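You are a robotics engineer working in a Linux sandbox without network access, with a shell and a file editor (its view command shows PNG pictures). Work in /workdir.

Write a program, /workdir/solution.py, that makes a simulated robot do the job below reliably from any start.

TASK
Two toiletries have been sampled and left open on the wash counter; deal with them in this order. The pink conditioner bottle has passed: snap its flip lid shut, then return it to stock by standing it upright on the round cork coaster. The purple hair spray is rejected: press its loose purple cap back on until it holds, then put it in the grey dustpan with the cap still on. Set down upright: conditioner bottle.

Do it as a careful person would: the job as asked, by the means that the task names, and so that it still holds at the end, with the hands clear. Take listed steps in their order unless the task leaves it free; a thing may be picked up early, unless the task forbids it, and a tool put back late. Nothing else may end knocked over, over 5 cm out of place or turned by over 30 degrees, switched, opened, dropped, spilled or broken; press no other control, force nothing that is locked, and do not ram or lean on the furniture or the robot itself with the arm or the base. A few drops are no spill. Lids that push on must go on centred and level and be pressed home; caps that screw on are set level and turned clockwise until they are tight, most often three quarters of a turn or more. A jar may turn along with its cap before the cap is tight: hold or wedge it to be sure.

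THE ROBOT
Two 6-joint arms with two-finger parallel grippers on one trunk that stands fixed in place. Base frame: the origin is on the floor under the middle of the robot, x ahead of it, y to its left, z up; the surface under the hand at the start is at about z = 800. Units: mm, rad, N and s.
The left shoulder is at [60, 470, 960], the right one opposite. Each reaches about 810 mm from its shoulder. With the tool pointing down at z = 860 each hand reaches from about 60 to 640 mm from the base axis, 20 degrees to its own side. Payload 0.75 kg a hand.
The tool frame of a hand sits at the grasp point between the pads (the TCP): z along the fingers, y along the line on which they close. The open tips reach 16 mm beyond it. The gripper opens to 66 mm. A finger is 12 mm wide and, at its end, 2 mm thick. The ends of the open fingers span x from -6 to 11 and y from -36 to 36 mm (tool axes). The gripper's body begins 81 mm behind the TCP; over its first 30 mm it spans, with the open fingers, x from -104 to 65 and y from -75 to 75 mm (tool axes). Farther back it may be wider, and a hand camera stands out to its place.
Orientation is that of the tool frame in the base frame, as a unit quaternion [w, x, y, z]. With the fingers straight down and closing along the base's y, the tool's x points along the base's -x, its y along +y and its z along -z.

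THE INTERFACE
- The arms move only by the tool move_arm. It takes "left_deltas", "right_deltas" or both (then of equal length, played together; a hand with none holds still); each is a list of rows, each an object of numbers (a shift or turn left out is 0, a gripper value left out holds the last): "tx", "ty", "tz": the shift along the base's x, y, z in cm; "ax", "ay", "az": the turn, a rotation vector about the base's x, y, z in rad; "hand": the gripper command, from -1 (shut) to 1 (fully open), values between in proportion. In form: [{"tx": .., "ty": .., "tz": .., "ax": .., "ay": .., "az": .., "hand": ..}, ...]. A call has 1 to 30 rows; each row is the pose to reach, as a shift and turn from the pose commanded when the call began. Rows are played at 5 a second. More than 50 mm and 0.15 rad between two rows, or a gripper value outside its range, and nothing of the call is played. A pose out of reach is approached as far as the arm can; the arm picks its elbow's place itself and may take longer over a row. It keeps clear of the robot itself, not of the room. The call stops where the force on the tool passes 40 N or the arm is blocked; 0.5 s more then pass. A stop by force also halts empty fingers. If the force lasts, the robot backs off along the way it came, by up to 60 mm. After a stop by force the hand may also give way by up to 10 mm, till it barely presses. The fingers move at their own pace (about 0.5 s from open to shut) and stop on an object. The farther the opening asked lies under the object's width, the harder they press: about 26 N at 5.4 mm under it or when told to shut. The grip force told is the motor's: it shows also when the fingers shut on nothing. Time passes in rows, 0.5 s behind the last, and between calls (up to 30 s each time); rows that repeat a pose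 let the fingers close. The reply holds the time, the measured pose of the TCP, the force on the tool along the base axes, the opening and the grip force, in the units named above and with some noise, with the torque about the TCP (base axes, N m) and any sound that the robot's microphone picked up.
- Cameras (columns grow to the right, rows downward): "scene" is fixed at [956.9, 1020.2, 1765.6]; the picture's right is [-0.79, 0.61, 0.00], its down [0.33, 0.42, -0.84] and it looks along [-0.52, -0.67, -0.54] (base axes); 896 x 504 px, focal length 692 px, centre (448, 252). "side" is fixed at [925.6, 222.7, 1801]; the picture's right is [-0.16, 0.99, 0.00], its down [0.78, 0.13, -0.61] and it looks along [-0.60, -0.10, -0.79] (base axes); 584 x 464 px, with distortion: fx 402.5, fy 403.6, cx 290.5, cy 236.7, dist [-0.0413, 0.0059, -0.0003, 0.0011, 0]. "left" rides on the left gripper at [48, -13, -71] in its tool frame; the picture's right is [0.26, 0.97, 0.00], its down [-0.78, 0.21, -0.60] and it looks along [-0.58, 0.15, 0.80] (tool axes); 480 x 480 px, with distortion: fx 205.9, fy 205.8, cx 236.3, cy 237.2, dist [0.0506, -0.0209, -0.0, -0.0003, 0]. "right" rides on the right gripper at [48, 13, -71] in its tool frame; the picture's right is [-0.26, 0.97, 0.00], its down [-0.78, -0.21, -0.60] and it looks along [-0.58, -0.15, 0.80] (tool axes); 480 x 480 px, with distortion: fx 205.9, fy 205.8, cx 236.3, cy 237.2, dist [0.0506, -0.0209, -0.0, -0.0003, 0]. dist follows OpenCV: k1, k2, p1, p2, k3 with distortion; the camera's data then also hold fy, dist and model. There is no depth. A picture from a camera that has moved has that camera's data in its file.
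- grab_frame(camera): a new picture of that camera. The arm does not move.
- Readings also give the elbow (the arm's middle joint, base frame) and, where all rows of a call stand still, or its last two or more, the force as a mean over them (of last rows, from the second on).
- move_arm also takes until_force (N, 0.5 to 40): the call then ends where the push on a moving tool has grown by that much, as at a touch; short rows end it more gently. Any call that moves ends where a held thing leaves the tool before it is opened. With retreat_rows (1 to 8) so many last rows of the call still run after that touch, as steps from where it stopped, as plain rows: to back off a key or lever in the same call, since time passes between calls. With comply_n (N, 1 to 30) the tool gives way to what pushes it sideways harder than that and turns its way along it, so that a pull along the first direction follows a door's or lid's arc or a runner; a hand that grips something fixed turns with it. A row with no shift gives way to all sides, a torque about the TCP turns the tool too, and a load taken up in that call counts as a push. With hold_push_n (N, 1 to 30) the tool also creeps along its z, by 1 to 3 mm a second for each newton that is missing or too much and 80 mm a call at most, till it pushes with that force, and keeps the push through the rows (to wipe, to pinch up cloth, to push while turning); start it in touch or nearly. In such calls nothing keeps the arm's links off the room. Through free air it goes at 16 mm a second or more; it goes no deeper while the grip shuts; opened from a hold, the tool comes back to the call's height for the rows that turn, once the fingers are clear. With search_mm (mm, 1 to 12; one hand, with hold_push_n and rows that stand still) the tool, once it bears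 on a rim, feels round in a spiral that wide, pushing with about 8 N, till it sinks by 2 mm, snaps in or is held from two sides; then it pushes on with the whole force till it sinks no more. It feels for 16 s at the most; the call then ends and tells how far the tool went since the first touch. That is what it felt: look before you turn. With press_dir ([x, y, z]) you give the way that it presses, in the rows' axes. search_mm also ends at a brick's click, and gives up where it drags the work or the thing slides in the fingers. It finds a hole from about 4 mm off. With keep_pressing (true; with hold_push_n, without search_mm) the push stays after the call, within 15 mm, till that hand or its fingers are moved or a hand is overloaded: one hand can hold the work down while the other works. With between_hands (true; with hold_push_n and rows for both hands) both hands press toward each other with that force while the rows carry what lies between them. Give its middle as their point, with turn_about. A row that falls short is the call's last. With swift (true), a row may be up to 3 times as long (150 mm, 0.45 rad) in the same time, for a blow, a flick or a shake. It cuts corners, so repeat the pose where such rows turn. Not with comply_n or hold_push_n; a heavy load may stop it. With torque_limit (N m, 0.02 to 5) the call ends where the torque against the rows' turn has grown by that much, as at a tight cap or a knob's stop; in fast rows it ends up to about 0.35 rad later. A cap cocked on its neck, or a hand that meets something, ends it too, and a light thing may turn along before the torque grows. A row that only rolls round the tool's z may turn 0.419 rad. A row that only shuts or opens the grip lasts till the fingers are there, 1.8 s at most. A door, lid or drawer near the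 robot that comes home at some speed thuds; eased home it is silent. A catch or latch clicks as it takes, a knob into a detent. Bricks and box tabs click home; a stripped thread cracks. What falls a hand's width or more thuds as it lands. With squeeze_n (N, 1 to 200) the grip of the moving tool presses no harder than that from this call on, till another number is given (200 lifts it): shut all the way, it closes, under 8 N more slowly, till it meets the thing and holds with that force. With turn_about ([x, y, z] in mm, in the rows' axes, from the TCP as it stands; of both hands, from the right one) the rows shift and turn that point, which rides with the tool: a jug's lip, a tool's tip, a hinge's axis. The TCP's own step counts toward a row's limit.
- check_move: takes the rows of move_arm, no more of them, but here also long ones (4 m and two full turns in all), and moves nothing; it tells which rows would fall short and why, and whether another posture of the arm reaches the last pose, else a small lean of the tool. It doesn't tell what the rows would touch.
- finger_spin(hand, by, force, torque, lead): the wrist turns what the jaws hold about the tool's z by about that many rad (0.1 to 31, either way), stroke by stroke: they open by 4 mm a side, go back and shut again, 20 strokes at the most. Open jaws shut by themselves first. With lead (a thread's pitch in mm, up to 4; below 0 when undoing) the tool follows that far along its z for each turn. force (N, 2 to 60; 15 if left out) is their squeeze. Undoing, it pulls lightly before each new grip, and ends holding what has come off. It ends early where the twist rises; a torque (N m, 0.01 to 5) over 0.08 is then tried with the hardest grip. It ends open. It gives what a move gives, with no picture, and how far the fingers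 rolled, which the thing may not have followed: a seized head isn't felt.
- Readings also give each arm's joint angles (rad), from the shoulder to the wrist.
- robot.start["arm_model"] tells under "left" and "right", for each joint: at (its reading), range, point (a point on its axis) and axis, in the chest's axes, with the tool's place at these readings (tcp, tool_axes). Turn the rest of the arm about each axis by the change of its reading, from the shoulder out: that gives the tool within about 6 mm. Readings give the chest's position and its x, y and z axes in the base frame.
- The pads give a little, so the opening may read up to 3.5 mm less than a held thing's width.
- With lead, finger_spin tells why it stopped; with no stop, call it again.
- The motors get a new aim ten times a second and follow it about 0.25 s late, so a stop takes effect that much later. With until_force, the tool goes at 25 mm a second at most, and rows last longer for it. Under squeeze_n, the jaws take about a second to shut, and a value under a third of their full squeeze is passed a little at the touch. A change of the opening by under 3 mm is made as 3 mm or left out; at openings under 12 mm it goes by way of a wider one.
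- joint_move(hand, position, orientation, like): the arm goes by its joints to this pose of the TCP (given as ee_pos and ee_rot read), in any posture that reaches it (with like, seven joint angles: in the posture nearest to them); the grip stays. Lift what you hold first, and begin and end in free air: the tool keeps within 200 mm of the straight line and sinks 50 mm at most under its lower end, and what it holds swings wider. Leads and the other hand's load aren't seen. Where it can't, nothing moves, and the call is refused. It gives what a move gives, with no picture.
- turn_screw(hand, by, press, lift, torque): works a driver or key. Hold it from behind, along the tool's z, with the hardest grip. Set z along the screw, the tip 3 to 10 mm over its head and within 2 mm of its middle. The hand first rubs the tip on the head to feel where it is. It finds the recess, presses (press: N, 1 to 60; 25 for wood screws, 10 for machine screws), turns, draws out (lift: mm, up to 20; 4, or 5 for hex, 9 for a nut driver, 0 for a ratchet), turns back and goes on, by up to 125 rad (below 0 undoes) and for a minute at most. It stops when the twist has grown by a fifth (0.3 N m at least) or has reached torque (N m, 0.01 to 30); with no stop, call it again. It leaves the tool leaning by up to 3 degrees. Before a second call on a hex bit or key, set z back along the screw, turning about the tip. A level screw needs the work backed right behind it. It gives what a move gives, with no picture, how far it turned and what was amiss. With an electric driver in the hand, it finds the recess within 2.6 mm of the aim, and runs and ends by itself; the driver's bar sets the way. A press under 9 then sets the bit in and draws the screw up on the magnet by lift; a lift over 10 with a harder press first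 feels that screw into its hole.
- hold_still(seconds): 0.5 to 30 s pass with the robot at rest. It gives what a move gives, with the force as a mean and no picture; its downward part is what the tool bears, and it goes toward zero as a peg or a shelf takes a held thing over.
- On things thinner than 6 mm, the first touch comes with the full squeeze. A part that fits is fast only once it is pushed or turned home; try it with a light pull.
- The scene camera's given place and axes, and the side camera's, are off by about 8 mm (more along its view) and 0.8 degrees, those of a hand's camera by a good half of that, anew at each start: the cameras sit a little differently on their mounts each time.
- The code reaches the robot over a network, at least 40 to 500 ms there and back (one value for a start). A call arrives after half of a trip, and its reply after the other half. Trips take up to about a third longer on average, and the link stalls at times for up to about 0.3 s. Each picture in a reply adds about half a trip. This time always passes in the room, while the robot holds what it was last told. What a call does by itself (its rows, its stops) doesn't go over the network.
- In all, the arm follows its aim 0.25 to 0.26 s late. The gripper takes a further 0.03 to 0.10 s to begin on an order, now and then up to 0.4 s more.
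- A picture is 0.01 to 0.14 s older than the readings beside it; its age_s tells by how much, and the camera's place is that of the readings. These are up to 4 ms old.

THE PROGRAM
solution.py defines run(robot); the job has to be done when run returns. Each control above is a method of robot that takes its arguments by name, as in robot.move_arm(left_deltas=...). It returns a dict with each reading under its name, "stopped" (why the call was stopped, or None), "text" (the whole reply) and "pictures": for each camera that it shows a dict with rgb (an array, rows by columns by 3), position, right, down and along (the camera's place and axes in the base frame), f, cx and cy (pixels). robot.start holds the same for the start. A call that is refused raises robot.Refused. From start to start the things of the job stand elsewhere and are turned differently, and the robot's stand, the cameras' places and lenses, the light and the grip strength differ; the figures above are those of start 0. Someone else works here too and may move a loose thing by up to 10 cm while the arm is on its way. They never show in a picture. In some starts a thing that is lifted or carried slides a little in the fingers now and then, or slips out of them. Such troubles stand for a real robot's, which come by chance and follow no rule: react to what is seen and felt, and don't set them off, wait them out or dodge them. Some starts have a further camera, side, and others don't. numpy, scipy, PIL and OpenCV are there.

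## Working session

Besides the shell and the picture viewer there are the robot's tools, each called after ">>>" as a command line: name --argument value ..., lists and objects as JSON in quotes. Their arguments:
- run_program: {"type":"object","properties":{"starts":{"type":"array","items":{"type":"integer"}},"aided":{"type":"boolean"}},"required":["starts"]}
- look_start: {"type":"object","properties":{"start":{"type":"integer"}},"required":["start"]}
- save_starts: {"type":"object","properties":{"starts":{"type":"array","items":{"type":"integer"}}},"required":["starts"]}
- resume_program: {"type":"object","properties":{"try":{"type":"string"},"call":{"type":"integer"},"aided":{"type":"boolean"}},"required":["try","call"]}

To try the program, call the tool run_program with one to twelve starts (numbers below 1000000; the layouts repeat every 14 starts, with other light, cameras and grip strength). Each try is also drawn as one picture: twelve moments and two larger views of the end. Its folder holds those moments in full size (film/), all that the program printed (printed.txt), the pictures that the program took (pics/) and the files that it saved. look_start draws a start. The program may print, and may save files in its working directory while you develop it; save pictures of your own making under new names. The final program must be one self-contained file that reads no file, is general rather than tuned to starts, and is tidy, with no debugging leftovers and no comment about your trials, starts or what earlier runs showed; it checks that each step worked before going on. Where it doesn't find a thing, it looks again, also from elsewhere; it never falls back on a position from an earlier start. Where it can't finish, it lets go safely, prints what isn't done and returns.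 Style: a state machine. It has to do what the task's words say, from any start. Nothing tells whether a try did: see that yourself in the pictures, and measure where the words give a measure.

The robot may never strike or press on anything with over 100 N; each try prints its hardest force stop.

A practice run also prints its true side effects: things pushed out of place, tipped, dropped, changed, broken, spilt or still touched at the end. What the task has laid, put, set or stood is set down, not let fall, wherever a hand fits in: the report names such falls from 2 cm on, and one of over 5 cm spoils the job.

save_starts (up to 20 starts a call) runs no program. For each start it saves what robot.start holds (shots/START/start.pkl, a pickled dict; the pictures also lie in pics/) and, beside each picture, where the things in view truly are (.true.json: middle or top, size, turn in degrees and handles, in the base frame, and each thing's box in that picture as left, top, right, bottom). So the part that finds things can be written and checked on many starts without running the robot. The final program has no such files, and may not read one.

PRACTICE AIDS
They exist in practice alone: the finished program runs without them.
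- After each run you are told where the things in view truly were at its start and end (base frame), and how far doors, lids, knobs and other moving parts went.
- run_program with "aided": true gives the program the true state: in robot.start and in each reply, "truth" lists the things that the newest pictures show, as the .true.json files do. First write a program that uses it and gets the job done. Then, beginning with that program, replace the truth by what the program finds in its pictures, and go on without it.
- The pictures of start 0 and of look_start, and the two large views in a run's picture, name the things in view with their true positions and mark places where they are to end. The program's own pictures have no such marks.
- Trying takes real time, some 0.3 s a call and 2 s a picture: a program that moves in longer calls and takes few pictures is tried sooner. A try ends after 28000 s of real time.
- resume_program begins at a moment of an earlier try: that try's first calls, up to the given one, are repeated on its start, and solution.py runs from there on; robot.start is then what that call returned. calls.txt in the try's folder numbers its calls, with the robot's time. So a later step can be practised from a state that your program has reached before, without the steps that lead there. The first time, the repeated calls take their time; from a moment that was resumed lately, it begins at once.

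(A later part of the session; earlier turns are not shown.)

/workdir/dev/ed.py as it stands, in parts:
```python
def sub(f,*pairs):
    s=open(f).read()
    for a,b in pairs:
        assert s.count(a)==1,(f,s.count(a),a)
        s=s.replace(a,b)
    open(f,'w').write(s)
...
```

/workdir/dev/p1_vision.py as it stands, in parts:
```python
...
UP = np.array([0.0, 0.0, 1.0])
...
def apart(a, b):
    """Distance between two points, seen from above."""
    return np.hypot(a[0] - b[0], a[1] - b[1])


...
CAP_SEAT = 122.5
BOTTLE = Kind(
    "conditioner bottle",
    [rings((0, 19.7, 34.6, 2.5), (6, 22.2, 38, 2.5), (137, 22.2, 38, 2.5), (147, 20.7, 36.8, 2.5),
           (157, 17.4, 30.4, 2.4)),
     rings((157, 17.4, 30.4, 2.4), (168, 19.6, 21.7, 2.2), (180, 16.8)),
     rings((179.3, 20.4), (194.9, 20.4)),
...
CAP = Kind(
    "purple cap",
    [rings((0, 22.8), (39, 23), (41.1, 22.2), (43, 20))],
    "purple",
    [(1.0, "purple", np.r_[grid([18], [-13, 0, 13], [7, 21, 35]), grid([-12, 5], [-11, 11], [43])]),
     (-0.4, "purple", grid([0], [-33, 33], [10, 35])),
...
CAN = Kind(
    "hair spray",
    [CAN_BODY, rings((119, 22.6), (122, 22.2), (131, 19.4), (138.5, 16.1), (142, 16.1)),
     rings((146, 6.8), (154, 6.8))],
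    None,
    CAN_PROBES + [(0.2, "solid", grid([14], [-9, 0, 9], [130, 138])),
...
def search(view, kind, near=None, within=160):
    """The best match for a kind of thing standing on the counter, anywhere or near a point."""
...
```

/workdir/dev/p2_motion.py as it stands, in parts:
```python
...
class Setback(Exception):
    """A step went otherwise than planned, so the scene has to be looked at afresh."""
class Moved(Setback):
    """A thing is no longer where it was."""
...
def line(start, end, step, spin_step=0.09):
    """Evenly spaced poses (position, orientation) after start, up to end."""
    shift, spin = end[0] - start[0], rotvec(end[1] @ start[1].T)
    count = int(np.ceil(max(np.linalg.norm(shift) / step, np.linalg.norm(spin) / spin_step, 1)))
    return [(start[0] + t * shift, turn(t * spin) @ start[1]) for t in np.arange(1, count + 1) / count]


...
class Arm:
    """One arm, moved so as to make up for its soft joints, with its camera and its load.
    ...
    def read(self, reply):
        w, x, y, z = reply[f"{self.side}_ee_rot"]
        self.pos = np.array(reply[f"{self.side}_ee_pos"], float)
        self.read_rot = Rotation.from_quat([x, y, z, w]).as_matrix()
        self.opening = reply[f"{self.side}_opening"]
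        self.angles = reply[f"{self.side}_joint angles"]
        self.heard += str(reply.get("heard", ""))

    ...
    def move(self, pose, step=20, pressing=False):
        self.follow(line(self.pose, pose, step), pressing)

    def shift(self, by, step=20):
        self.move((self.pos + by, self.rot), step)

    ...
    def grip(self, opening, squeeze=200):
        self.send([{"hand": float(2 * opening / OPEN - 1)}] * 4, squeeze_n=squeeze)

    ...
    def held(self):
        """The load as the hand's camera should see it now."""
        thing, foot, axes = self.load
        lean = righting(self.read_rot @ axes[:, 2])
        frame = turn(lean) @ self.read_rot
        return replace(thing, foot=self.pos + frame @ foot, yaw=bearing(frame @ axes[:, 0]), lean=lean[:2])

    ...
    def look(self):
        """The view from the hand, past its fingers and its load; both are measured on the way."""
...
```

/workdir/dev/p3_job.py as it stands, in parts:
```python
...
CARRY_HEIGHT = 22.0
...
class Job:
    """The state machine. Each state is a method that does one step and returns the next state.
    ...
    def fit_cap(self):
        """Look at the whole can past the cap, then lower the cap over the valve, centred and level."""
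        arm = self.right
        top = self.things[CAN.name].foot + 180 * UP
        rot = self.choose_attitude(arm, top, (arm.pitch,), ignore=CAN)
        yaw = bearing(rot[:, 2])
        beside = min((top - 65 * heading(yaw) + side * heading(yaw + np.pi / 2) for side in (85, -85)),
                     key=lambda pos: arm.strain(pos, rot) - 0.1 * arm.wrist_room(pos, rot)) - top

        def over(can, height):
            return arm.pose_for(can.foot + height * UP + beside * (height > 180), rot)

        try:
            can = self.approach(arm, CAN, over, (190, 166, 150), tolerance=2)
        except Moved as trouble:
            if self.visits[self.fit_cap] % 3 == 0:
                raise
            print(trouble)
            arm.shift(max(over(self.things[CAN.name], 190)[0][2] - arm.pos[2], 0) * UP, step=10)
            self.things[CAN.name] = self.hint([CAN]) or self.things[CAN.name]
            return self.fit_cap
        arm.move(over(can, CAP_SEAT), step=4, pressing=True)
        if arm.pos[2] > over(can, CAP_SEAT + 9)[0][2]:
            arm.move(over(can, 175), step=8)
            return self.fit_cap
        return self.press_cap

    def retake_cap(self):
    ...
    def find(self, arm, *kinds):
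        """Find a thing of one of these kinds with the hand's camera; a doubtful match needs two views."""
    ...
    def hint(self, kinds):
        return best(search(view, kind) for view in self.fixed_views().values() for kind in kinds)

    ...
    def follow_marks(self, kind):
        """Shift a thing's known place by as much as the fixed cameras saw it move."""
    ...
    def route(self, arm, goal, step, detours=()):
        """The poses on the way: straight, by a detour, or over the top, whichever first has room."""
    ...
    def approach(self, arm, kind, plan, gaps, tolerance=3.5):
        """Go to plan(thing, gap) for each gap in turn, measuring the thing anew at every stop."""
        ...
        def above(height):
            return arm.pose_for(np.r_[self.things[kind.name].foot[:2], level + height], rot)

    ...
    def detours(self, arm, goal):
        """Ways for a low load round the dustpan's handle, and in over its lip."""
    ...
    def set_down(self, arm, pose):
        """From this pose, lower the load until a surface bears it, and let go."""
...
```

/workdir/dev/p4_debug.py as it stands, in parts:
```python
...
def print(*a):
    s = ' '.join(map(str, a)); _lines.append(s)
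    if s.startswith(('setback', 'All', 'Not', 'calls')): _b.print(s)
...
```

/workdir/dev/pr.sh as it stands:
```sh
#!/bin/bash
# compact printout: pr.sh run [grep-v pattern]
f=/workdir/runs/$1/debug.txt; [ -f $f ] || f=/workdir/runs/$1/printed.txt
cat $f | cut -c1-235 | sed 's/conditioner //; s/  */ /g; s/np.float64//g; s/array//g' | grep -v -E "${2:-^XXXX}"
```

>>> run_program --starts '[4100,4101,4102,4103,4104,4105,4106,4107]' --aided true

```text
start 4100: the program ran to its end; ended at 218 s after 164 calls; force stops 0; side effects: none; picture: runs/023_start4100/film.png
truly, at the start (base frame, mm): conditioner bottle flip lid middle [515.0, 170.0, 1012.0], turned to 120.0 degrees (shut 0.0, open 150.0); conditioner bottle middle [480.0, 170.0, 897.0], turned -90.0 degrees; coaster middle [300.0, 220.0, 803.0], turned -90.0 degrees; hair spray can middle [377.0, -263.0, 877.0], turned 76.0 degrees; dustpan top [370.0, 30.0, 805.0], turned -90.0 degrees; lid middle [290.0, -180.0, 821.0], turned -90.0 degrees; dustpan middle [370.0, 68.0, 832.0], turned -90.0 degrees
truly, at the end (base frame, mm): conditioner bottle flip lid middle [301.0, 217.0, 1006.0], turned to -0.0 degrees (shut 0.0, open 150.0); conditioner bottle middle [301.0, 217.0, 903.0], turned -89.0 degrees; coaster middle [300.0, 219.0, 803.0], turned -90.0 degrees; hair spray can middle [390.0, 24.0, 881.0], turned 114.0 degrees; dustpan top [370.0, 30.0, 805.0], turned -90.0 degrees; lid middle [390.0, 24.0, 948.0], turned -60.0 degrees; dustpan middle [370.0, 68.0, 832.0], turned -90.0 degrees
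truly, parts that move: conditioner bottle flip lid turns from 0 (shut) to 150 (open) degrees: 120 at the start, -0 to 120.6 on the way, -0 at the end; top left vanity drawer slides from 0 (shut) to 465 (open) mm: 0 at the start, 0 to 0 on the way, 0 at the end; second left vanity drawer slides from 0 (shut) to 465 (open) mm: 0 at the start, 0 to 0 on the way, 0 at the end
setback-test spoilt take_cap [-18.6  50.3   0. ]
setback-test spoilt fit_cap [-23.1  41.5   0. ]
setback-test spoilt bin_can [-10.5  41.6   0. ]
All done.
calls 164 clock 218.1 real 429

start 4101: the program ran to its end; ended at 208 s after 190 calls; force stops 0; side effects: none; picture: runs/023_start4101/film.png
truly, at the start (base frame, mm): conditioner bottle flip lid middle [515.0, 120.0, 1012.0], turned to 120.0 degrees (shut 0.0, open 150.0); conditioner bottle middle [480.0, 120.0, 897.0], turned -90.0 degrees; coaster middle [300.0, 170.0, 803.0], turned -90.0 degrees; hair spray can middle [352.0, -313.0, 877.0], turned -155.0 degrees; dustpan top [370.0, -20.0, 805.0], turned -90.0 degrees; lid middle [290.0, -230.0, 821.0], turned -90.0 degrees; dustpan middle [370.0, 18.0, 832.0], turned -90.0 degrees
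truly, at the end (base frame, mm): conditioner bottle flip lid middle [310.0, 167.0, 1006.0], turned to -0.0 degrees (shut 0.0, open 150.0); conditioner bottle middle [310.0, 167.0, 903.0], turned -89.0 degrees; coaster middle [300.0, 170.0, 803.0], turned -90.0 degrees; hair spray can middle [377.0, -15.0, 881.0], turned -119.0 degrees; dustpan top [370.0, -20.0, 805.0], turned -90.0 degrees; lid middle [377.0, -14.0, 948.0], turned -35.0 degrees; dustpan middle [370.0, 18.0, 832.0], turned -90.0 degrees
truly, parts that move: conditioner bottle flip lid turns from 0 (shut) to 150 (open) degrees: 120 at the start, -0 to 120.1 on the way, -0 at the end; top left vanity drawer slides from 0 (shut) to 465 (open) mm: 0 at the start, 0 to 0 on the way, 0 at the end; second left vanity drawer slides from 0 (shut) to 465 (open) mm: 0 at the start, 0 to 0 on the way, 0 at the end
setback-test spoilt tip_lid [  2.4 -77.    0. ]
setback: the conditioner bottle has moved
setback-test spoilt take_bottle [80.8 23.2  0. ]
setback: the conditioner bottle has moved
setback-test spoilt fit_cap [ 90.5 -24.4   0. ]
setback-test spoilt bin_can [-25.5  68.3   0. ]
All done.
calls 190 clock 208.4 real 423

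start 4102: the program ran to its end; ended at 235 s after 181 calls; force stops 0; side effects: none; picture: runs/023_start4102/film.png
truly, at the start (base frame, mm): conditioner bottle flip lid middle [565.0, 70.0, 1012.0], turned to 120.0 degrees (shut 0.0, open 150.0); conditioner bottle middle [530.0, 70.0, 897.0], turned -90.0 degrees; coaster middle [350.0, 120.0, 803.0], turned -90.0 degrees; hair spray can middle [437.0, -367.0, 877.0], turned -88.0 degrees; dustpan top [420.0, -70.0, 805.0], turned -90.0 degrees; lid middle [340.0, -280.0, 821.0], turned -90.0 degrees; dustpan middle [420.0, -32.0, 832.0], turned -90.0 degrees
truly, at the end (base frame, mm): conditioner bottle flip lid middle [361.0, 112.0, 1006.0], turned to -0.0 degrees (shut 0.0, open 150.0); conditioner bottle middle [361.0, 112.0, 903.0], turned -87.0 degrees; coaster middle [350.0, 120.0, 803.0], turned -90.0 degrees; hair spray can middle [426.0, -60.0, 881.0], turned -39.0 degrees; dustpan top [420.0, -70.0, 805.0], turned -90.0 degrees; lid middle [426.0, -59.0, 948.0], turned -50.0 degrees; dustpan middle [420.0, -32.0, 832.0], turned -90.0 degrees
truly, parts that move: conditioner bottle flip lid turns from 0 (shut) to 150 (open) degrees: 120 at the start, -0 to 120.4 on the way, -0 at the end; top left vanity drawer slides from 0 (shut) to 465 (open) mm: 0 at the start, 0 to 0 on the way, 0 at the end; second left vanity drawer slides from 0 (shut) to 465 (open) mm: 0 at the start, 0 to 0 on the way, 0 at the end
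setback-test spoilt tip_lid [ -6.5 -70.5   0. ]
setback: the conditioner bottle has moved
setback-test spoilt take_cap [53.2 -5.2  0. ]
setback: the purple cap has moved
setback-test spoilt bin_can [-42.6  17.6   0. ]
All done.
calls 181 clock 235.2 real 429

start 4103: the program ran to its end; ended at 259 s after 179 calls; force stops 0; side effects: none; picture: runs/023_start4103/film.png
truly, at the start (base frame, mm): conditioner bottle flip lid middle [515.0, 70.0, 1012.0], turned to 120.0 degrees (shut 0.0, open 150.0); conditioner bottle middle [480.0, 70.0, 897.0], turned -90.0 degrees; coaster middle [300.0, 120.0, 803.0], turned -90.0 degrees; hair spray can middle [295.0, -378.0, 877.0], turned 127.0 degrees; dustpan top [370.0, -70.0, 805.0], turned -90.0 degrees; lid middle [290.0, -280.0, 821.0], turned -90.0 degrees; dustpan middle [370.0, -32.0, 832.0], turned -90.0 degrees
truly, at the end (base frame, mm): conditioner bottle flip lid middle [289.0, 121.0, 1006.0], turned to -0.0 degrees (shut 0.0, open 150.0); conditioner bottle middle [289.0, 121.0, 903.0], turned -93.0 degrees; coaster middle [300.0, 120.0, 803.0], turned -90.0 degrees; hair spray can middle [372.0, -66.0, 881.0], turned 149.0 degrees; dustpan top [370.0, -70.0, 805.0], turned -90.0 degrees; lid middle [372.0, -65.0, 948.0], turned -19.0 degrees; dustpan middle [370.0, -32.0, 832.0], turned -90.0 degrees
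truly, parts that move: conditioner bottle flip lid turns from 0 (shut) to 150 (open) degrees: 120 at the start, -0 to 120.9 on the way, -0 at the end; top left vanity drawer slides from 0 (shut) to 465 (open) mm: 0 at the start, 0 to 0 on the way, 0 at the end; second left vanity drawer slides from 0 (shut) to 465 (open) mm: 0 at the start, 0 to 0 on the way, 0 at the end
setback-test spoilt tip_lid [-55.8  -6.9   0. ]
setback: the conditioner bottle has moved
All done.
calls 179 clock 258.6 real 489

start 4104: the program ran to its end; ended at 217 s after 189 calls; force stops 0; side effects: none; picture: runs/023_start4104/film.png
truly, at the start (base frame, mm): conditioner bottle flip lid middle [565.0, 270.0, 1012.0], turned to 120.0 degrees (shut 0.0, open 150.0); conditioner bottle middle [530.0, 270.0, 897.0], turned -90.0 degrees; coaster middle [350.0, 320.0, 803.0], turned -90.0 degrees; hair spray can middle [442.0, -159.0, 877.0], turned 61.0 degrees; dustpan top [420.0, 130.0, 805.0], turned -90.0 degrees
truly, at the end (base frame, mm): conditioner bottle flip lid middle [356.0, 316.0, 1006.0], turned to -0.0 degrees (shut 0.0, open 150.0); conditioner bottle middle [356.0, 316.0, 903.0], turned -86.0 degrees; coaster middle [351.0, 319.0, 803.0], turned -90.0 degrees; hair spray can middle [418.0, 133.0, 881.0], turned 78.0 degrees; dustpan top [420.0, 130.0, 805.0], turned -90.0 degrees
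truly, parts that move: conditioner bottle flip lid turns from 0 (shut) to 150 (open) degrees: 120 at the start, -0 to 129.4 on the way, -0 at the end; top left vanity drawer slides from 0 (shut) to 465 (open) mm: 0 at the start, 0 to 0 on the way, 0 at the end; second left vanity drawer slides from 0 (shut) to 465 (open) mm: 0 at the start, 0 to 0 on the way, 0 at the end
setback-test spoilt take_bottle [-42.9  55.2   0. ]
setback: the conditioner bottle has moved
setback-test spoilt stand_bottle [-43.6 -11.    0. ]
setback-test spoilt take_can [-69.7 -15.    0. ]
setback: the hair spray has moved
All done.
calls 189 clock 216.8 real 425

start 4105: the program ran to its end; ended at 279 s after 190 calls; force stops 0; side effects: none; picture: runs/023_start4105/film.png
truly, at the start (base frame, mm): conditioner bottle flip lid middle [515.0, 70.0, 1012.0], turned to 120.0 degrees (shut 0.0, open 150.0); conditioner bottle middle [480.0, 70.0, 897.0], turned -90.0 degrees; coaster middle [300.0, 120.0, 803.0], turned -90.0 degrees; hair spray can middle [417.0, -340.0, 877.0], turned 152.0 degrees; dustpan top [370.0, -70.0, 805.0], turned -90.0 degrees; lid middle [290.0, -280.0, 821.0], turned -90.0 degrees; dustpan middle [370.0, -32.0, 832.0], turned -90.0 degrees
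truly, at the end (base frame, mm): conditioner bottle flip lid middle [292.0, 117.0, 1006.0], turned to -0.0 degrees (shut 0.0, open 150.0); conditioner bottle middle [292.0, 117.0, 903.0], turned -91.0 degrees; coaster middle [300.0, 120.0, 803.0], turned -90.0 degrees; hair spray can middle [347.0, -63.0, 881.0], turned -158.0 degrees; dustpan top [370.0, -70.0, 805.0], turned -90.0 degrees; lid middle [347.0, -63.0, 948.0], turned -35.0 degrees; dustpan middle [370.0, -32.0, 832.0], turned -90.0 degrees
truly, parts that move: conditioner bottle flip lid turns from 0 (shut) to 150 (open) degrees: 120 at the start, -0 to 125.4 on the way, -0 at the end; top left vanity drawer slides from 0 (shut) to 465 (open) mm: 0 at the start, 0 to 0 on the way, 0 at the end; pop-up plug slides from 0 (shut) to 11 (open) mm: -0 at the start, -0 to -0 on the way, -0 at the end; second left vanity drawer slides from 0 (shut) to 465 (open) mm: 0 at the start, 0 to 0 on the way, 0 at the end
setback-test spoilt take_bottle [-46.2  57.    0. ]
setback: the conditioner bottle has moved
setback-test spoilt stand_bottle [22.8 78.7  0. ]
setback-test spoilt fit_cap [53.  20.3  0. ]
setback-test spoilt take_can [ 45.6 -33.7   0. ]
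setback-test spoilt bin_can [33.8 28.1  0. ]
All done.
calls 190 clock 278.7 real 502

start 4106: the program ran to its end; ended at 245 s after 184 calls; force stops 0; side effects: none; picture: runs/023_start4106/film.png
truly, at the start (base frame, mm): conditioner bottle flip lid middle [565.0, 120.0, 1012.0], turned to 120.0 degrees (shut 0.0, open 150.0); conditioner bottle middle [530.0, 120.0, 897.0], turned -90.0 degrees; coaster middle [350.0, 170.0, 803.0], turned -90.0 degrees; hair spray can middle [418.0, -204.0, 877.0], turned -2.0 degrees; dustpan top [420.0, -20.0, 805.0], turned -90.0 degrees; lid middle [340.0, -230.0, 821.0], turned -90.0 degrees; dustpan middle [420.0, 18.0, 832.0], turned -90.0 degrees
truly, at the end (base frame, mm): conditioner bottle flip lid middle [349.0, 171.0, 1006.0], turned to -0.0 degrees (shut 0.0, open 150.0); conditioner bottle middle [349.0, 171.0, 903.0], turned -89.0 degrees; coaster middle [351.0, 169.0, 803.0], turned -90.0 degrees; hair spray can middle [419.0, -20.0, 881.0], turned 19.0 degrees; dustpan top [420.0, -20.0, 805.0], turned -90.0 degrees; lid middle [419.0, -19.0, 948.0], turned -70.0 degrees; dustpan middle [420.0, 18.0, 832.0], turned -90.0 degrees
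truly, parts that move: conditioner bottle flip lid turns from 0 (shut) to 150 (open) degrees: 120 at the start, -0 to 120.5 on the way, -0 at the end; top left vanity drawer slides from 0 (shut) to 465 (open) mm: 0 at the start, 0 to 0 on the way, 0 at the end; second left vanity drawer slides from 0 (shut) to 465 (open) mm: 0 at the start, 0 to 0 on the way, 0 at the end
setback-test spoilt tip_lid [-43.6 -28.8   0. ]
setback-test spoilt take_bottle [-16.   68.9   0. ]
setback: the conditioner bottle has moved
setback-test spoilt stand_bottle [-38.3  74.3   0. ]
setback-test spoilt fit_cap [-42.5 -37.3   0. ]
setback-test spoilt take_can [-71.3 -47.    0. ]
setback: the hair spray has moved
setback-test spoilt bin_can [ 8.3 78.4  0. ]
All done.
calls 184 clock 245.0 real 440

start 4107: the program ran to its end; ended at 279 s after 199 calls; force stops 0; side effects: none; picture: runs/023_start4107/film.png
truly, at the start (base frame, mm): conditioner bottle flip lid middle [565.0, 70.0, 1012.0], turned to 120.0 degrees (shut 0.0, open 150.0); conditioner bottle middle [530.0, 70.0, 897.0], turned -90.0 degrees; coaster middle [350.0, 120.0, 803.0], turned -90.0 degrees; hair spray can middle [422.0, -358.0, 877.0], turned -20.0 degrees; dustpan top [420.0, -70.0, 805.0], turned -90.0 degrees; lid middle [340.0, -280.0, 821.0], turned -90.0 degrees; dustpan middle [420.0, -32.0, 832.0], turned -90.0 degrees
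truly, at the end (base frame, mm): conditioner bottle flip lid middle [347.0, 120.0, 1006.0], turned to -0.0 degrees (shut 0.0, open 150.0); conditioner bottle middle [347.0, 120.0, 903.0], turned -89.0 degrees; coaster middle [351.0, 120.0, 803.0], turned -90.0 degrees; hair spray can middle [425.0, -67.0, 881.0], turned 4.0 degrees; dustpan top [420.0, -70.0, 805.0], turned -90.0 degrees; lid middle [425.0, -66.0, 948.0], turned -63.0 degrees; dustpan middle [420.0, -32.0, 832.0], turned -90.0 degrees
truly, parts that move: conditioner bottle flip lid turns from 0 (shut) to 150 (open) degrees: 120 at the start, -0 to 120 on the way, -0 at the end; top left vanity drawer slides from 0 (shut) to 465 (open) mm: 0 at the start, 0 to 0 on the way, 0 at the end; second left vanity drawer slides from 0 (shut) to 465 (open) mm: 0 at the start, 0 to 0 on the way, 0 at the end
setback-test spoilt tip_lid [-15.9 -84.9   0. ]
setback: the conditioner bottle has moved
setback-test spoilt take_bottle [66.9  3.7  0. ]
setback: the left hand fell short
setback-test spoilt stand_bottle [-15.8  51.1   0. ]
setback-test spoilt take_cap [ 65.8 -33.7   0. ]
setback: the purple cap has moved
setback-test spoilt take_can [88.5 46.1  0. ]
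setback: lost sight of the hair spray
setback-test spoilt bin_can [46.8 80.9  0. ]
All done.
calls 199 clock 278.8 real 496
```

```bash
cd /workdir; cat dev/t44.py; grep -h " held " runs/0{17,18,2}*_start*/debug.txt | python3 -c "
import sys,re,collections
import numpy as np
D=collections.defaultdict(list)
for l in sys.stdin:
    m=re.search(r'held (\S+ ?\S*) \[.* d \[([^\]]*)\]',l)
    if m: D[m.group(1)].append(np.linalg.norm([float(x) for x in m.group(2).split()]))
for k,v in D.items():
    v=np.array(v); print(k,len(v),np.sort(v)[::-1][:20].round(1))
"
```

```text
# did anything move while no hand was near it?  did a held thing slide?
from rp import *
import glob,os,re
for d in sorted(sum([glob.glob('/workdir/runs/'+p) for p in sys.argv[1:]],[])):
    if not os.path.exists(d+'/log.pkl'): continue
    r=os.path.basename(d); L=pickle.load(open(d+'/log.pkl','rb')); T={}; near={}; out=[]
    for i,e in enumerate(L):
        if not hasattr(e[2],'get'): continue
        P=[np.array(e[3][s+'_ee_pos']) for s in('left','right')]
        for k in T: near[k]=near.get(k) or min(np.linalg.norm(p-T[k]) for p in P)<130
        for t in e[2].get('truth') or []:
            k=t['name']+('_top' if 'top' in t else ''); c=np.array(t.get('centre',t.get('top')),float)
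            if k in T and np.linalg.norm(c-T[k])>8 and not near.get(k): out.append((i,k,c-T[k]))
            T[k]=c; near[k]=min(np.linalg.norm(p-c) for p in P)<130
    for ln in open(d+('/debug.txt' if os.path.exists(d+'/debug.txt') else '/printed.txt')):
        m=re.match(r'\s*(\d+) held (\S+).* d \[(.*?)\]',ln)
        if m and np.linalg.norm([float(x) for x in m[3].split()])>5: out.append((m[1],m[2],'slid',m[3]))
    if out: print(r,out)
conditioner bottle 240 [24.9 22.2 19.6 17.1 10.1  9.7  9.7  8.9  6.9  6.7  6.3  6.2  5.6  5.5
  5.2  5.1  4.4  4.4  4.3  4.3]
purple cap 307 [5.6 5.3 4.9 4.7 4.7 4.6 4.3 4.1 3.9 3.8 3.7 3.6 3.6 3.6 3.5 3.4 3.4 3.4
 3.3 3.3]
hair spray+cap 192 [20.2 12.8 11.7 11.4  6.3  5.9  5.6  5.3  5.2  4.9  4.5  4.4  4.   3.4
  3.4  3.4  3.2  3.2  3.1  3. ]
```

```bash
cd /workdir; dev/pr.sh 022_start4005 | cut -c1-240 | sed -n '/take_cap/,$p'
```

```text
take_cap
 92 r move [ 62.5 138.2 -195.6] to [ 255.9 -220.4 909.8] yaw -59 pitch 35 err [-0.2 0.9 -3.8] [ 0.1 -0.1 0.1] F [-6.1, -13.9, -0.1] op 66.0 t 119.5
 93 see purple cap [ 301.1 -273.9 802.4] yaw 0 lid 0.0 lean [4.1 0.6] fit 0.82 col 0.83 true [ 290. -280. 821.] err [11.1 6.1 2.9] tilt 0
 94 r move [11.9 1.7 8.1] to [ 267.8 -218.7 917.9] yaw -60 pitch 35 err [-1.3 0.8 -1.6] [ 0.1 0.1 -0.4] F [-5.5, -13.1, -1.6] op 66.0 t 121.4
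 95 see purple cap [ 301.3 -274.9 802.8] yaw 0 lid 0.0 lean [4.2 0.1] fit 0.81 col 0.82 true [ 290. -280. 821.] err [11.3 5.1 3.3] tilt 0
 96 r move [ 17.6 -35.5 -46.3] to [ 285.4 -254.2 871.6] yaw -61 pitch 36 err [-1.3 -4. 0.8] [-0.8 0.4 -0.2] F [0.5, 4.3, 6.5] op 66.0 t 123.7
 97 see purple cap [ 299.7 -277.2 803.8] yaw 0 lid 0.0 lean [ 3.9 -0.6] fit 0.79 col 0.97 true [ 290. -280. 821.] err [9.7 2.8 4.3] tilt 0
 98 r move [ 12.2 -24. -40.2] to [ 297.6 -278.2 831.4] yaw -59 pitch 35 err [-2.1 -1. 0.6] [-0.4 -0.2 0.3] F [0.5, 4.0, 6.1] op 66.0 t 126.0
 99 see purple cap [ 297.7 -278.9 804.4] yaw 0 lid 0.0 lean [ 3.1 -1.2] fit 0.84 col 1.00 true [ 290. -280. 821.] err [7.7 1.1 4.9] tilt 0
 100 grip (0,) {} 44.4
 101 r move [ 3.5 4. 22.5] to [ 302. -275.4 852.9] yaw -58 pitch 35 err [3.5 4. 0.5] [ 1.3 -0.4 0.1] F [-1.5, -2.5, -10.6] op 44.4 t 129.9
 102 held purple cap [ 301.6 -276.1 826.4] yaw 0 lid 0.0 lean [3.8 0.1] fit 0.84 col 1.00 in hand [14.6 -0.8 22.1] d [-1.5 -0.5 1.7] true [ 294. -276. 844.] err [ 7.6 -0.1 3.9] tilt 1
fit_cap
 104 r move [-73.7 -18.5 164.1] to [ 228.3 -293.9 1017. ] yaw 1 pitch 35 err [-1.1 -1.6 1. ] [-0.5 -0.4 -0.4] F [1.8, 1.6, -10.1] op 44.4 t 133.9
 105 held purple cap [ 227.2 -293.9 990.7] yaw 61 lid 0.0 lean [ 3.6 -1.6] fit 0.85 col 0.94 in hand [16. 0. 21.] d [ 1.4 0.8 -1.2] true [ 218. -294. 1009.] err [9.2 0.1 3.2] tilt 5
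 105 see hair spray [ 311.7 -371.9 802.2] yaw 0 lid 0.0 lean [3.9 1.6] fit 0.82 col 0.97 true [ 295. -378. 877.] err [16.7 6.1 2.2] tilt 0
 106 r move [16.3 5.2 0.6] to [ 244.6 -288.7 1017.6] yaw 2 pitch 34 err [-0.8 0. -1. ] [-0.2 0.5 0.3] F [-4.4, -5.9, -2.1] op 44.4 t 136.0
 107 held purple cap [ 245.1 -288.3 991. ] yaw 61 lid 0.0 lean [4.4 1.8] fit 0.84 col 1.00 in hand [14.5 0.2 22.3] d [-1.4 0.2 1.4] true [ 236. -288. 1009.] err [ 9.1 -0.3 3.5] tilt 2
 107 see hair spray [ 309.3 -372.1 803.1] yaw 0 lid 0.0 lean [4.5 2.1] fit 0.81 col 0.95 true [ 295. -378. 877.] err [14.3 5.9 3.1] tilt 0
 108 r move [ 63.3 -86. -22.3] to [ 307.9 -374.7 995.3] yaw 2 pitch 34 err [-0.9 -2.2 -0.4] [-0.1 -0. -0. ] F [9.1, 10.0, 5.2] op 44.4 t 139.1
 109 held purple cap [ 308.1 -374.9 968.5] yaw 61 lid 0.0 lean [4.7 2.4] fit 0.83 col 1.00 in hand [14.9 -0.5 22.3] d [ 0.3 -0.7 0. ] true [ 302. -374. 988.] err [ 6.1 -0.9 2. ] tilt 1
 109 see hair spray [ 304. -382.3 800.8] yaw 0 lid 0.0 lean [3.4 1.8] fit 0.71 col 0.53 true [ 295. -378. 877.] err [ 9. -4.3 0.8] tilt 0
 110 r move [-2.7 -7.8 -2.1] to [ 305.2 -382.5 993.2] yaw 2 pitch 34 err [ 1.4 -0.4 -0.4] [-0.3 0. -0.3] F [8.3, 10.0, 5.0] op 44.4 t 140.9
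 111 held purple cap [ 305.2 -382.4 966.2] yaw 61 lid 0.0 lean [3.6 2.2] fit 0.83 col 0.99 in hand [14.9 -0.1 22.5] d [0.1 0.4 0.2] true [ 299. -381. 987.] err [ 6.2 -1.4 0.7] tilt 2
 111 see hair spray [ 299.1 -380.2 802. ] yaw 0 lid 0.0 lean [4.6 1. ] fit 0.78 col 0.96 true [ 295. -378. 877.] err [ 4.1 -2.2 2. ] tilt 0
 112 r move [-5.5 3.9 2.6] to [ 299.7 -378.6 995.8] yaw 3 pitch 34 err [0.6 1.7 0.7] [ 0.5 -0.4 0.3] F [4.0, 0.0, -11.4] op 44.4 t 142.6
 113 held purple cap [ 299.8 -378.5 968.8] yaw 61 lid 0.0 lean [4. 1.] fit 0.85 col 0.97 in hand [15. -0. 22.4] d [ 0. 0. -0.1] true [ 293. -377. 989.] err [ 6.8 -1.5 1.3] tilt 2
 113 see hair spray [ 300. -379.7 802. ] yaw 0 lid 0.0 lean [4.6 1. ] fit 0.78 col 0.97 true [ 295. -378. 877.] err [ 5. -1.7 2. ] tilt 0
 114 r move [ -2.6 -2.5 -18. ] to [ 297.1 -381.1 977.8] yaw 2 pitch 33 err [-2.7 -1.2 -1.1] [-0. 0.7 0. ] F [0.5, -0.8, 9.0] op 45.8 t 144.3
 115 held purple cap [ 296.1 -380.8 951.4] yaw 61 lid 0.0 lean [ 4.2 -2.1] fit 0.83 col 0.86 in hand [16.4 0.4 20.7] d [ 1.5 0.5 -1.7] true [ 290. -380. 971.] err [ 6.1 -0.8 1.9] tilt 3
 115 see hair spray [ 299.6 -379.6 801.7] yaw 0 lid 0.0 lean [4.1 1.5] fit 0.78 col 0.96 true [ 295. -378. 877.] err [ 4.6 -1.6 1.7] tilt 0
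 116 r move [4.1 0.6 1. ] to [ 301.2 -380.5 978.8] yaw 1 pitch 36 err [ 0.6 -0.5 0.6] [-0. -0.1 -0.3] F [10.7, 7.4, 4.3] op 46.6 t 145.8
 117 held purple cap [ 299.8 -380.1 952.8] yaw 61 lid 0.0 lean [4.7 0.7] fit 0.82 col 0.99 in hand [16.8 0.2 19.9] d [ 0.4 -0.2 -0.8] true [ 294. -380. 971.] err [ 5.8 -0.1 3.3] tilt 1
 117 see hair spray [ 300.9 -379.6 801.8] yaw 0 lid 0.0 lean [4.4 0.6] fit 0.79 col 0.97 true [ 295. -378. 877.] err [ 5.9 -1.6 1.8] tilt 0
 118 r press [ 3.3 0.2 -25.9] to [ 304.5 -380.3 952.9] yaw 2 pitch 38 err [ 2.2 -0.3 2.6] [-0. -0.6 0.1] F [-2.1, 4.0, 12.9] op 46.6 t 148.8
press_cap
 119 r press [ 4.2 -0.6 -0.1] to [ 308.7 -380.9 952.8] yaw 3 pitch 39 err [ 4.2 -0.6 6.9] [ 0.4 -1.2 -0. ] F [-3.6, -2.0, 17.2] op 46.6 t 150.3
 !! 120 snap None
 120 r press [ 0.7 2.1 -1.3] to [ 309.4 -378.8 951.5] yaw 3 pitch 40 err [ 4.9 1.5 10.6] [ 0.2 -2.3 0.7] F [-2.7, -3.3, 22.4] op 46.4 t 152.2
 121 r move [-3. 0.6 1.8] to [ 306.4 -378.2 953.3] yaw 3 pitch 38 err [1.9 2.1 0.4] [ 0.1 -0.4 0.6] F [3.4, 2.1, -12.6] op 46.4 t 153.4
 122 grip (66.0,) {} 65.6
 123 r move [-49.3 -4.4 63.1] to [ 257.5 -382.8 1018.6] yaw 2 pitch 39 err [ 0.5 -2.1 0.5] [ 0.2 -0.3 -0.7] F [4.8, 0.2, -9.1] op 65.6 t 157.3
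inspect_spray
 124 r move [-36.2 -28.4 81.3] to [ 221.3 -411.2 1099.9] yaw 20 pitch 15 err [ 2.1 -0.9 -0.1] [ 0. -0.4 -0.4] F [-6.9, -2.2, -11.8] op 65.6 t 159.5
 125 see hair spray+cap [ 295.7 -373.4 798.1] yaw 0 lid 0.0 lean [ 4.3 -0.9] fit 0.82 col 0.86 true [ 289. -378. 877.] err [ 6.7 4.6 -1.9] tilt 0
 126 r move [ 37.2 212. -2.4] to [ 258.5 -199.2 1097.5] yaw 53 pitch 14 err [-2.2 -2. -2.5] [-0.8 0.4 -0.2] F [-7.8, -11.0, -8.5] op 65.6 t 162.6
 127 see dustpan [365.5 -58.4 802.4] yaw 95 lid 0.0 lean [3.3 1. ] fit 0.77 col 1.00 true [370. -70. 805.] err [-4.5 11.6 2.4] tilt None
take_can
 131 r move [ -10.6 -259.9 -133.4] to [ 247.9 -459.1 964.1] yaw 63 pitch 55 err [-2.1 1.3 2.1] [0.5 0.4 0.7] F [-0.5, -1.8, 8.4] op 65.6 t 168.1
 132 see hair spray+cap [ 275. -366.2 797.8] yaw 0 lid 0.0 lean [2.4 1.8] fit 0.81 col 0.89 true [ 289. -378. 877.] err [-14. 11.8 -2.2] tilt 0
 133 r move [-16.9 4.2 -2.3] to [ 231. -454.9 961.8] yaw 61 pitch 55 err [ 1.7 -1.6 0.2] [-0.6 -0.6 -0.4] F [10.9, -8.8, -1.7] op 65.6 t 170.2
 134 see hair spray+cap [ 275. -364.2 797.7] yaw 0 lid 0.0 lean [2.4 1.8] fit 0.82 col 0.89 true [ 289. -378. 877.] err [-14. 13.8 -2.3] tilt 0
 135 r move [ 20.9 52. -36.6] to [ 251.9 -402.9 925.2] yaw 63 pitch 55 err [-2.2 1.2 1. ] [0.2 0.1 0.3] F [-2.1, -2.1, 9.4] op 65.6 t 172.7
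 136 see hair spray+cap [ 280.3 -366.5 797.6] yaw 0 lid 0.0 lean [1.9 2.8] fit 0.80 col 1.00 true [ 289. -378. 877.] err [-8.7 11.5 -2.4] tilt 0
 137 r move [ 29.9 35.9 -32.6] to [ 281.8 -367. 892.6] yaw 62 pitch 55 err [ 1.5 -0.5 0. ] [ 0.1 -0.3 0.2] F [2.2, -4.0, 7.7] op 65.6 t 174.9
 138 see hair spray+cap [ 284.9 -368.5 798.1] yaw 0 lid 0.0 lean [1.8 3.3] fit 0.81 col 0.99 true [ 289. -378. 877.] err [-4.1 9.5 -1.9] tilt 0
 139 grip (0,) {} 46.9
 140 r move [ 0.8 -0.8 19.5] to [ 282.7 -367.1 911.5] yaw 62 pitch 54 err [ 0.8 -0.8 -2.5] [-0.4 0.5 -0.4] F [0.2, 0.0, -15.0] op 46.9 t 178.8
 141 held hair spray+cap [ 282. -366.4 806.3] yaw -0 lid 0.0 lean [3.9 3.9] fit 0.67 col 0.70 in hand [86.8 -3. 59.4] d [9.8 1.2 5.7] true [ 287. -375. 899.] err [ -5. 8.6 -15.7] tilt 2
bin_can
 144 marks False {'scene': (([356.2, -59.9]), (0.68)), 'side': (([365.9, -70.7]), (0.77))}
 145 r move [ 26.9 108.4 2.9] to [ 309.6 -258.7 914.4] yaw 71 pitch 55 err [-2.2 1.2 -1.9] [ 0.1 -0. 0.8] F [-11.9, -6.9, 1.3] op 46.9 t 183.1
 146 held hair spray+cap [ 308.7 -257.8 809. ] yaw 8 lid 0.0 lean [2.3 4.4] fit 0.65 col 0.72 in hand [86. -3.3 60.9] d [-0.9 -0.3 1.5] true [ 314. -266. 901.] err [ -5.3 8.2 -15. ] tilt 1
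 148 marks False {'scene': (([356.2, -59.9]), (0.68)), 'side': (([365.9, -70.7]), (0.77))}
 149 r move [ 33. 105. 4.6] to [ 342.6 -153.7 919. ] yaw 78 pitch 55 err [ 1.7 -1. -2.1] [-0.2 0.2 -0.5] F [-12.0, -7.5, -0.1] op 46.9 t 187.0
 150 held hair spray+cap [ 340.9 -153. 825.3] yaw 14 lid 0.0 lean [2.2 3.6] fit 0.72 col 0.90 in hand [76.8 -1.9 53.7] d [-9.1 1.4 -7.3] true [ 348. -161. 905.] err [-7.1 8. -2.7] tilt 1
 152 marks False {'scene': (([356.2, -59.9]), (0.68)), 'side': (([365.9, -70.7]), (0.77))}
 153 r move [25.1 95.7 5.2] to [367.7 -58. 924.2] yaw 85 pitch 56 err [ 1.3 0.9 -1.1] [ 0. 0. -0.3] F [-11.4, -11.1, 0.4] op 46.9 t 191.0
 154 held hair spray+cap [366.3 -57.7 831.4] yaw 21 lid 0.0 lean [1.5 3.5] fit 0.76 col 0.90 in hand [76.4 -2.4 52.6] d [-0.4 -0.5 -1. ] true [374. -64. 912.] err [-7.7 6.3 -3.6] tilt 1
 156 marks False {'scene': (([356.2, -59.9]), (0.68)), 'side': (([365.9, -70.7]), (0.77))}
 157 r press [ -3.4 -0.2 -27.9] to [364.3 -58.2 896.3] yaw 86 pitch 55 err [-2.6 0.6 -2.6] [-0.2 0.1 0.5] F [3.8, 0.5, 4.1] op 46.9 t 194.8
 158 r press [ 0.4 0.2 -2.2] to [364.7 -58. 894.1] yaw 85 pitch 56 err [-2.2 0.8 1.2] [0.1 0. 0.3] F [2.5, 2.0, 7.8] op 46.9 t 196.2
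 159 r press [0.5 1.2 0.1] to [365.2 -56.8 894.2] yaw 85 pitch 56 err [-1.7 2. 7.3] [ 0.7 -0.3 0.2] F [-2.8, 0.1, 11.3] op 46.9 t 197.5
 160 r move [0. 0. 0.] to [365.2 -56.8 894.2] yaw 85 pitch 56 err [0. 0. 0.] [ 0.1 -0.1 -0.1] F [5.6, 6.1, 6.7] op 46.9 t 198.4
 161 grip (66.0,) {} 65.8
 162 r move [ -5.6 -64.4 44.7] to [ 358.5 -122.6 936.9] yaw 85 pitch 56 err [-0.2 1.8 0.1] [-0.1 -0.1 -0. ] F [12.1, 10.7, -5.8] op 65.8 t 202.3
inspect_spray
 163 r move [-95.8 -68.1 162.7] to [ 262.7 -190.7 1099.6] yaw 55 pitch 15 err [-0.4 2.8 -0.4] [0.1 0.1 0.7] F [-5.5, -8.4, -9.9] op 65.8 t 205.3
 164 see hair spray+cap [361.4 -57.9 804.1] yaw 0 lid 0.0 lean [3.1 2.5] fit 0.83 col 0.71 true [371. -65. 881.] err [-9.6 7.1 0.1] tilt 0
 165 see dustpan [361. -61.1 798.5] yaw 95 lid 0.0 lean [3.1 2.4] fit 0.75 col 0.97 true [370. -70. 805.] err [-9. 8.9 -1.5] tilt None
 166 r move [44. 9.9 68.5] to [ 306.7 -180.8 1168.1] yaw -85 pitch 0 err [ 1.3 -1. 1.6] [ 0.1 -0.4 0.1] F [-12.9, -15.0, -16.6] op 65.8 t 209.6
All done.
calls 166 clock 209.6 real 430
```

```bash
cd /workdir/dev; cat ed.py; python3 - <<'EOF'
s=open('p3_job.py').read()
old='''        path = []
        for _ in range(16):
            if self.follow_marks(kind) or not path and apart(arm.pos, above(0)[0]) > 15:
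                path = self.route(arm, above(CARRY_HEIGHT), 14, self.detours(arm, above(CARRY_HEIGHT)))
            if not path:
                return self.set_down(arm, above(surface + 3))
            if np.linalg.norm(arm.load[1] - gripped_at) > 12:
                raise Setback("the load has slid in the fingers")
'''
new='''        path = []
        for _ in range(16):
            if path and np.linalg.norm(arm.load[1] - gripped_at) > 12:
                raise Setback("the load has slid in the fingers")
            sunk = level + CARRY_HEIGHT - arm.held().foot[2]
            if sunk > 9:
                arm.shift(sunk * UP, step=7)
                arm.look()
                path = []
            if self.follow_marks(kind) or not path and apart(arm.pos, above(0)[0]) > 15:
                path = self.route(arm, above(CARRY_HEIGHT), 14, self.detours(arm, above(CARRY_HEIGHT)))
            if not path:
                return self.set_down(arm, above(surface + 3))
'''
assert old in s
print('ok')
EOF
```

```text
def sub(f,*pairs):
    s=open(f).read()
    for a,b in pairs:
        assert s.count(a)==1,(f,s.count(a),a)
        s=s.replace(a,b)
    open(f,'w').write(s)
def between(f,a,b):
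    s=open(f).read(); i=s.index(a); return s[i:s.index(b,i)] if b else s[i:]
ok
```

```bash
cd /workdir/dev; python3 - <<'EOF'
from ed import *
sub('p3_job.py',
('''            if self.follow_marks(kind) or not path and apart(arm.pos, above(0)[0]) > 15:
                path = self.route(arm, above(CARRY_HEIGHT), 14, self.detours(arm, above(CARRY_HEIGHT)))
            if not path:
                return self.set_down(arm, above(surface + 3))
            if np.linalg.norm(arm.load[1] - gripped_at) > 12:
                raise Setback("the load has slid in the fingers")
''','''            if self.follow_marks(kind):
                path = []
            if not path and apart(arm.pos, above(0)[0]) < 15:
                return self.set_down(arm, above(surface + 3))
            if np.linalg.norm(arm.load[1] - gripped_at) > 12:
                raise Setback("the load has slid in the fingers")
            sunk = level + CARRY_HEIGHT - arm.held().foot[2]
            if sunk > 9:
                path = line(arm.pose, (arm.pos + sunk * UP, arm.rot), 7)
            elif not path:
                path = self.route(arm, above(CARRY_HEIGHT), 14, self.detours(arm, above(CARRY_HEIGHT)))
'''),
('''            can = self.approach(arm, CAN, over, (190, 166, 150), tolerance=2)
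        except Moved as trouble:
            if self.visits[self.fit_cap] % 3 == 0:
                raise
            print(trouble)
            arm.shift(max(over(self.things[CAN.name], 190)[0][2] - arm.pos[2], 0) * UP, step=10)
            self.things[CAN.name] = self.hint([CAN]) or self.things[CAN.name]
            return self.fit_cap
        arm.move(over(can, CAP_SEAT), step=4, pressing=True)
        if arm.pos[2] > over(can, CAP_SEAT + 9)[0][2]:
            arm.move(over(can, 175), step=8)
            return self.fit_cap
        return self.press_cap
''','''            can = self.approach(arm, CAN, over, (190, 166, 150), tolerance=2)
            arm.move(over(can, CAP_SEAT), step=4, pressing=True)
            if arm.pos[2] > over(can, CAP_SEAT + 9)[0][2]:
                raise Moved("the cap does not go over the can")
        except Moved as trouble:
            arm.shift(max(over(self.things[CAN.name], 190)[0][2] - arm.pos[2], 0) * UP, step=10)
            if self.visits[self.fit_cap] % 3 == 0:
                raise
            print(trouble)
            self.things[CAN.name] = self.hint([CAN]) or self.things[CAN.name]
            return self.fit_cap
        return self.press_cap
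'''))
EOF
cat > p6_drop.py <<'EOF'

# ================= DROP TEST (development only): the fingers let the cap go on the way =================
MOST_SETBACKS = 4
_dropped = []
_play2 = Arm.play
def _pd(s, path, pressing):
    if s.load and s.load[0].kind is CAP and not _dropped and len(path) > 5:
        _dropped.append(1)
        rng = np.random.default_rng(int(abs(s.robot.start['left_ee_pos'][0] * 1000 + s.robot.start['right_ee_pos'][1] * 10)))
        k = rng.integers(max(2, len(path) // 3), len(path) + 1)
        _play2(s, path[:k], pressing)
        print('setback-test drop at', s.pos)
        s.grip(52); s.grip(0)
        path = path[k:] or path[-1:]
    _play2(s, path, pressing)
Arm.play = _pd
def _skip(s):
    s.done |= {'lid', 'coaster'}
    s.find(s.left, BOTTLE)
_skip.__name__ = 'inspect_bottle'
Job.inspect_bottle = _skip
EOF
cd ..; cat dev/p1_vision.py dev/p2_motion.py dev/p3_job.py dev/p4_debug.py dev/p6_drop.py > solution.py; python3 -c "import solution"; rm -rf __pycache__
```

```text
(no output)
```

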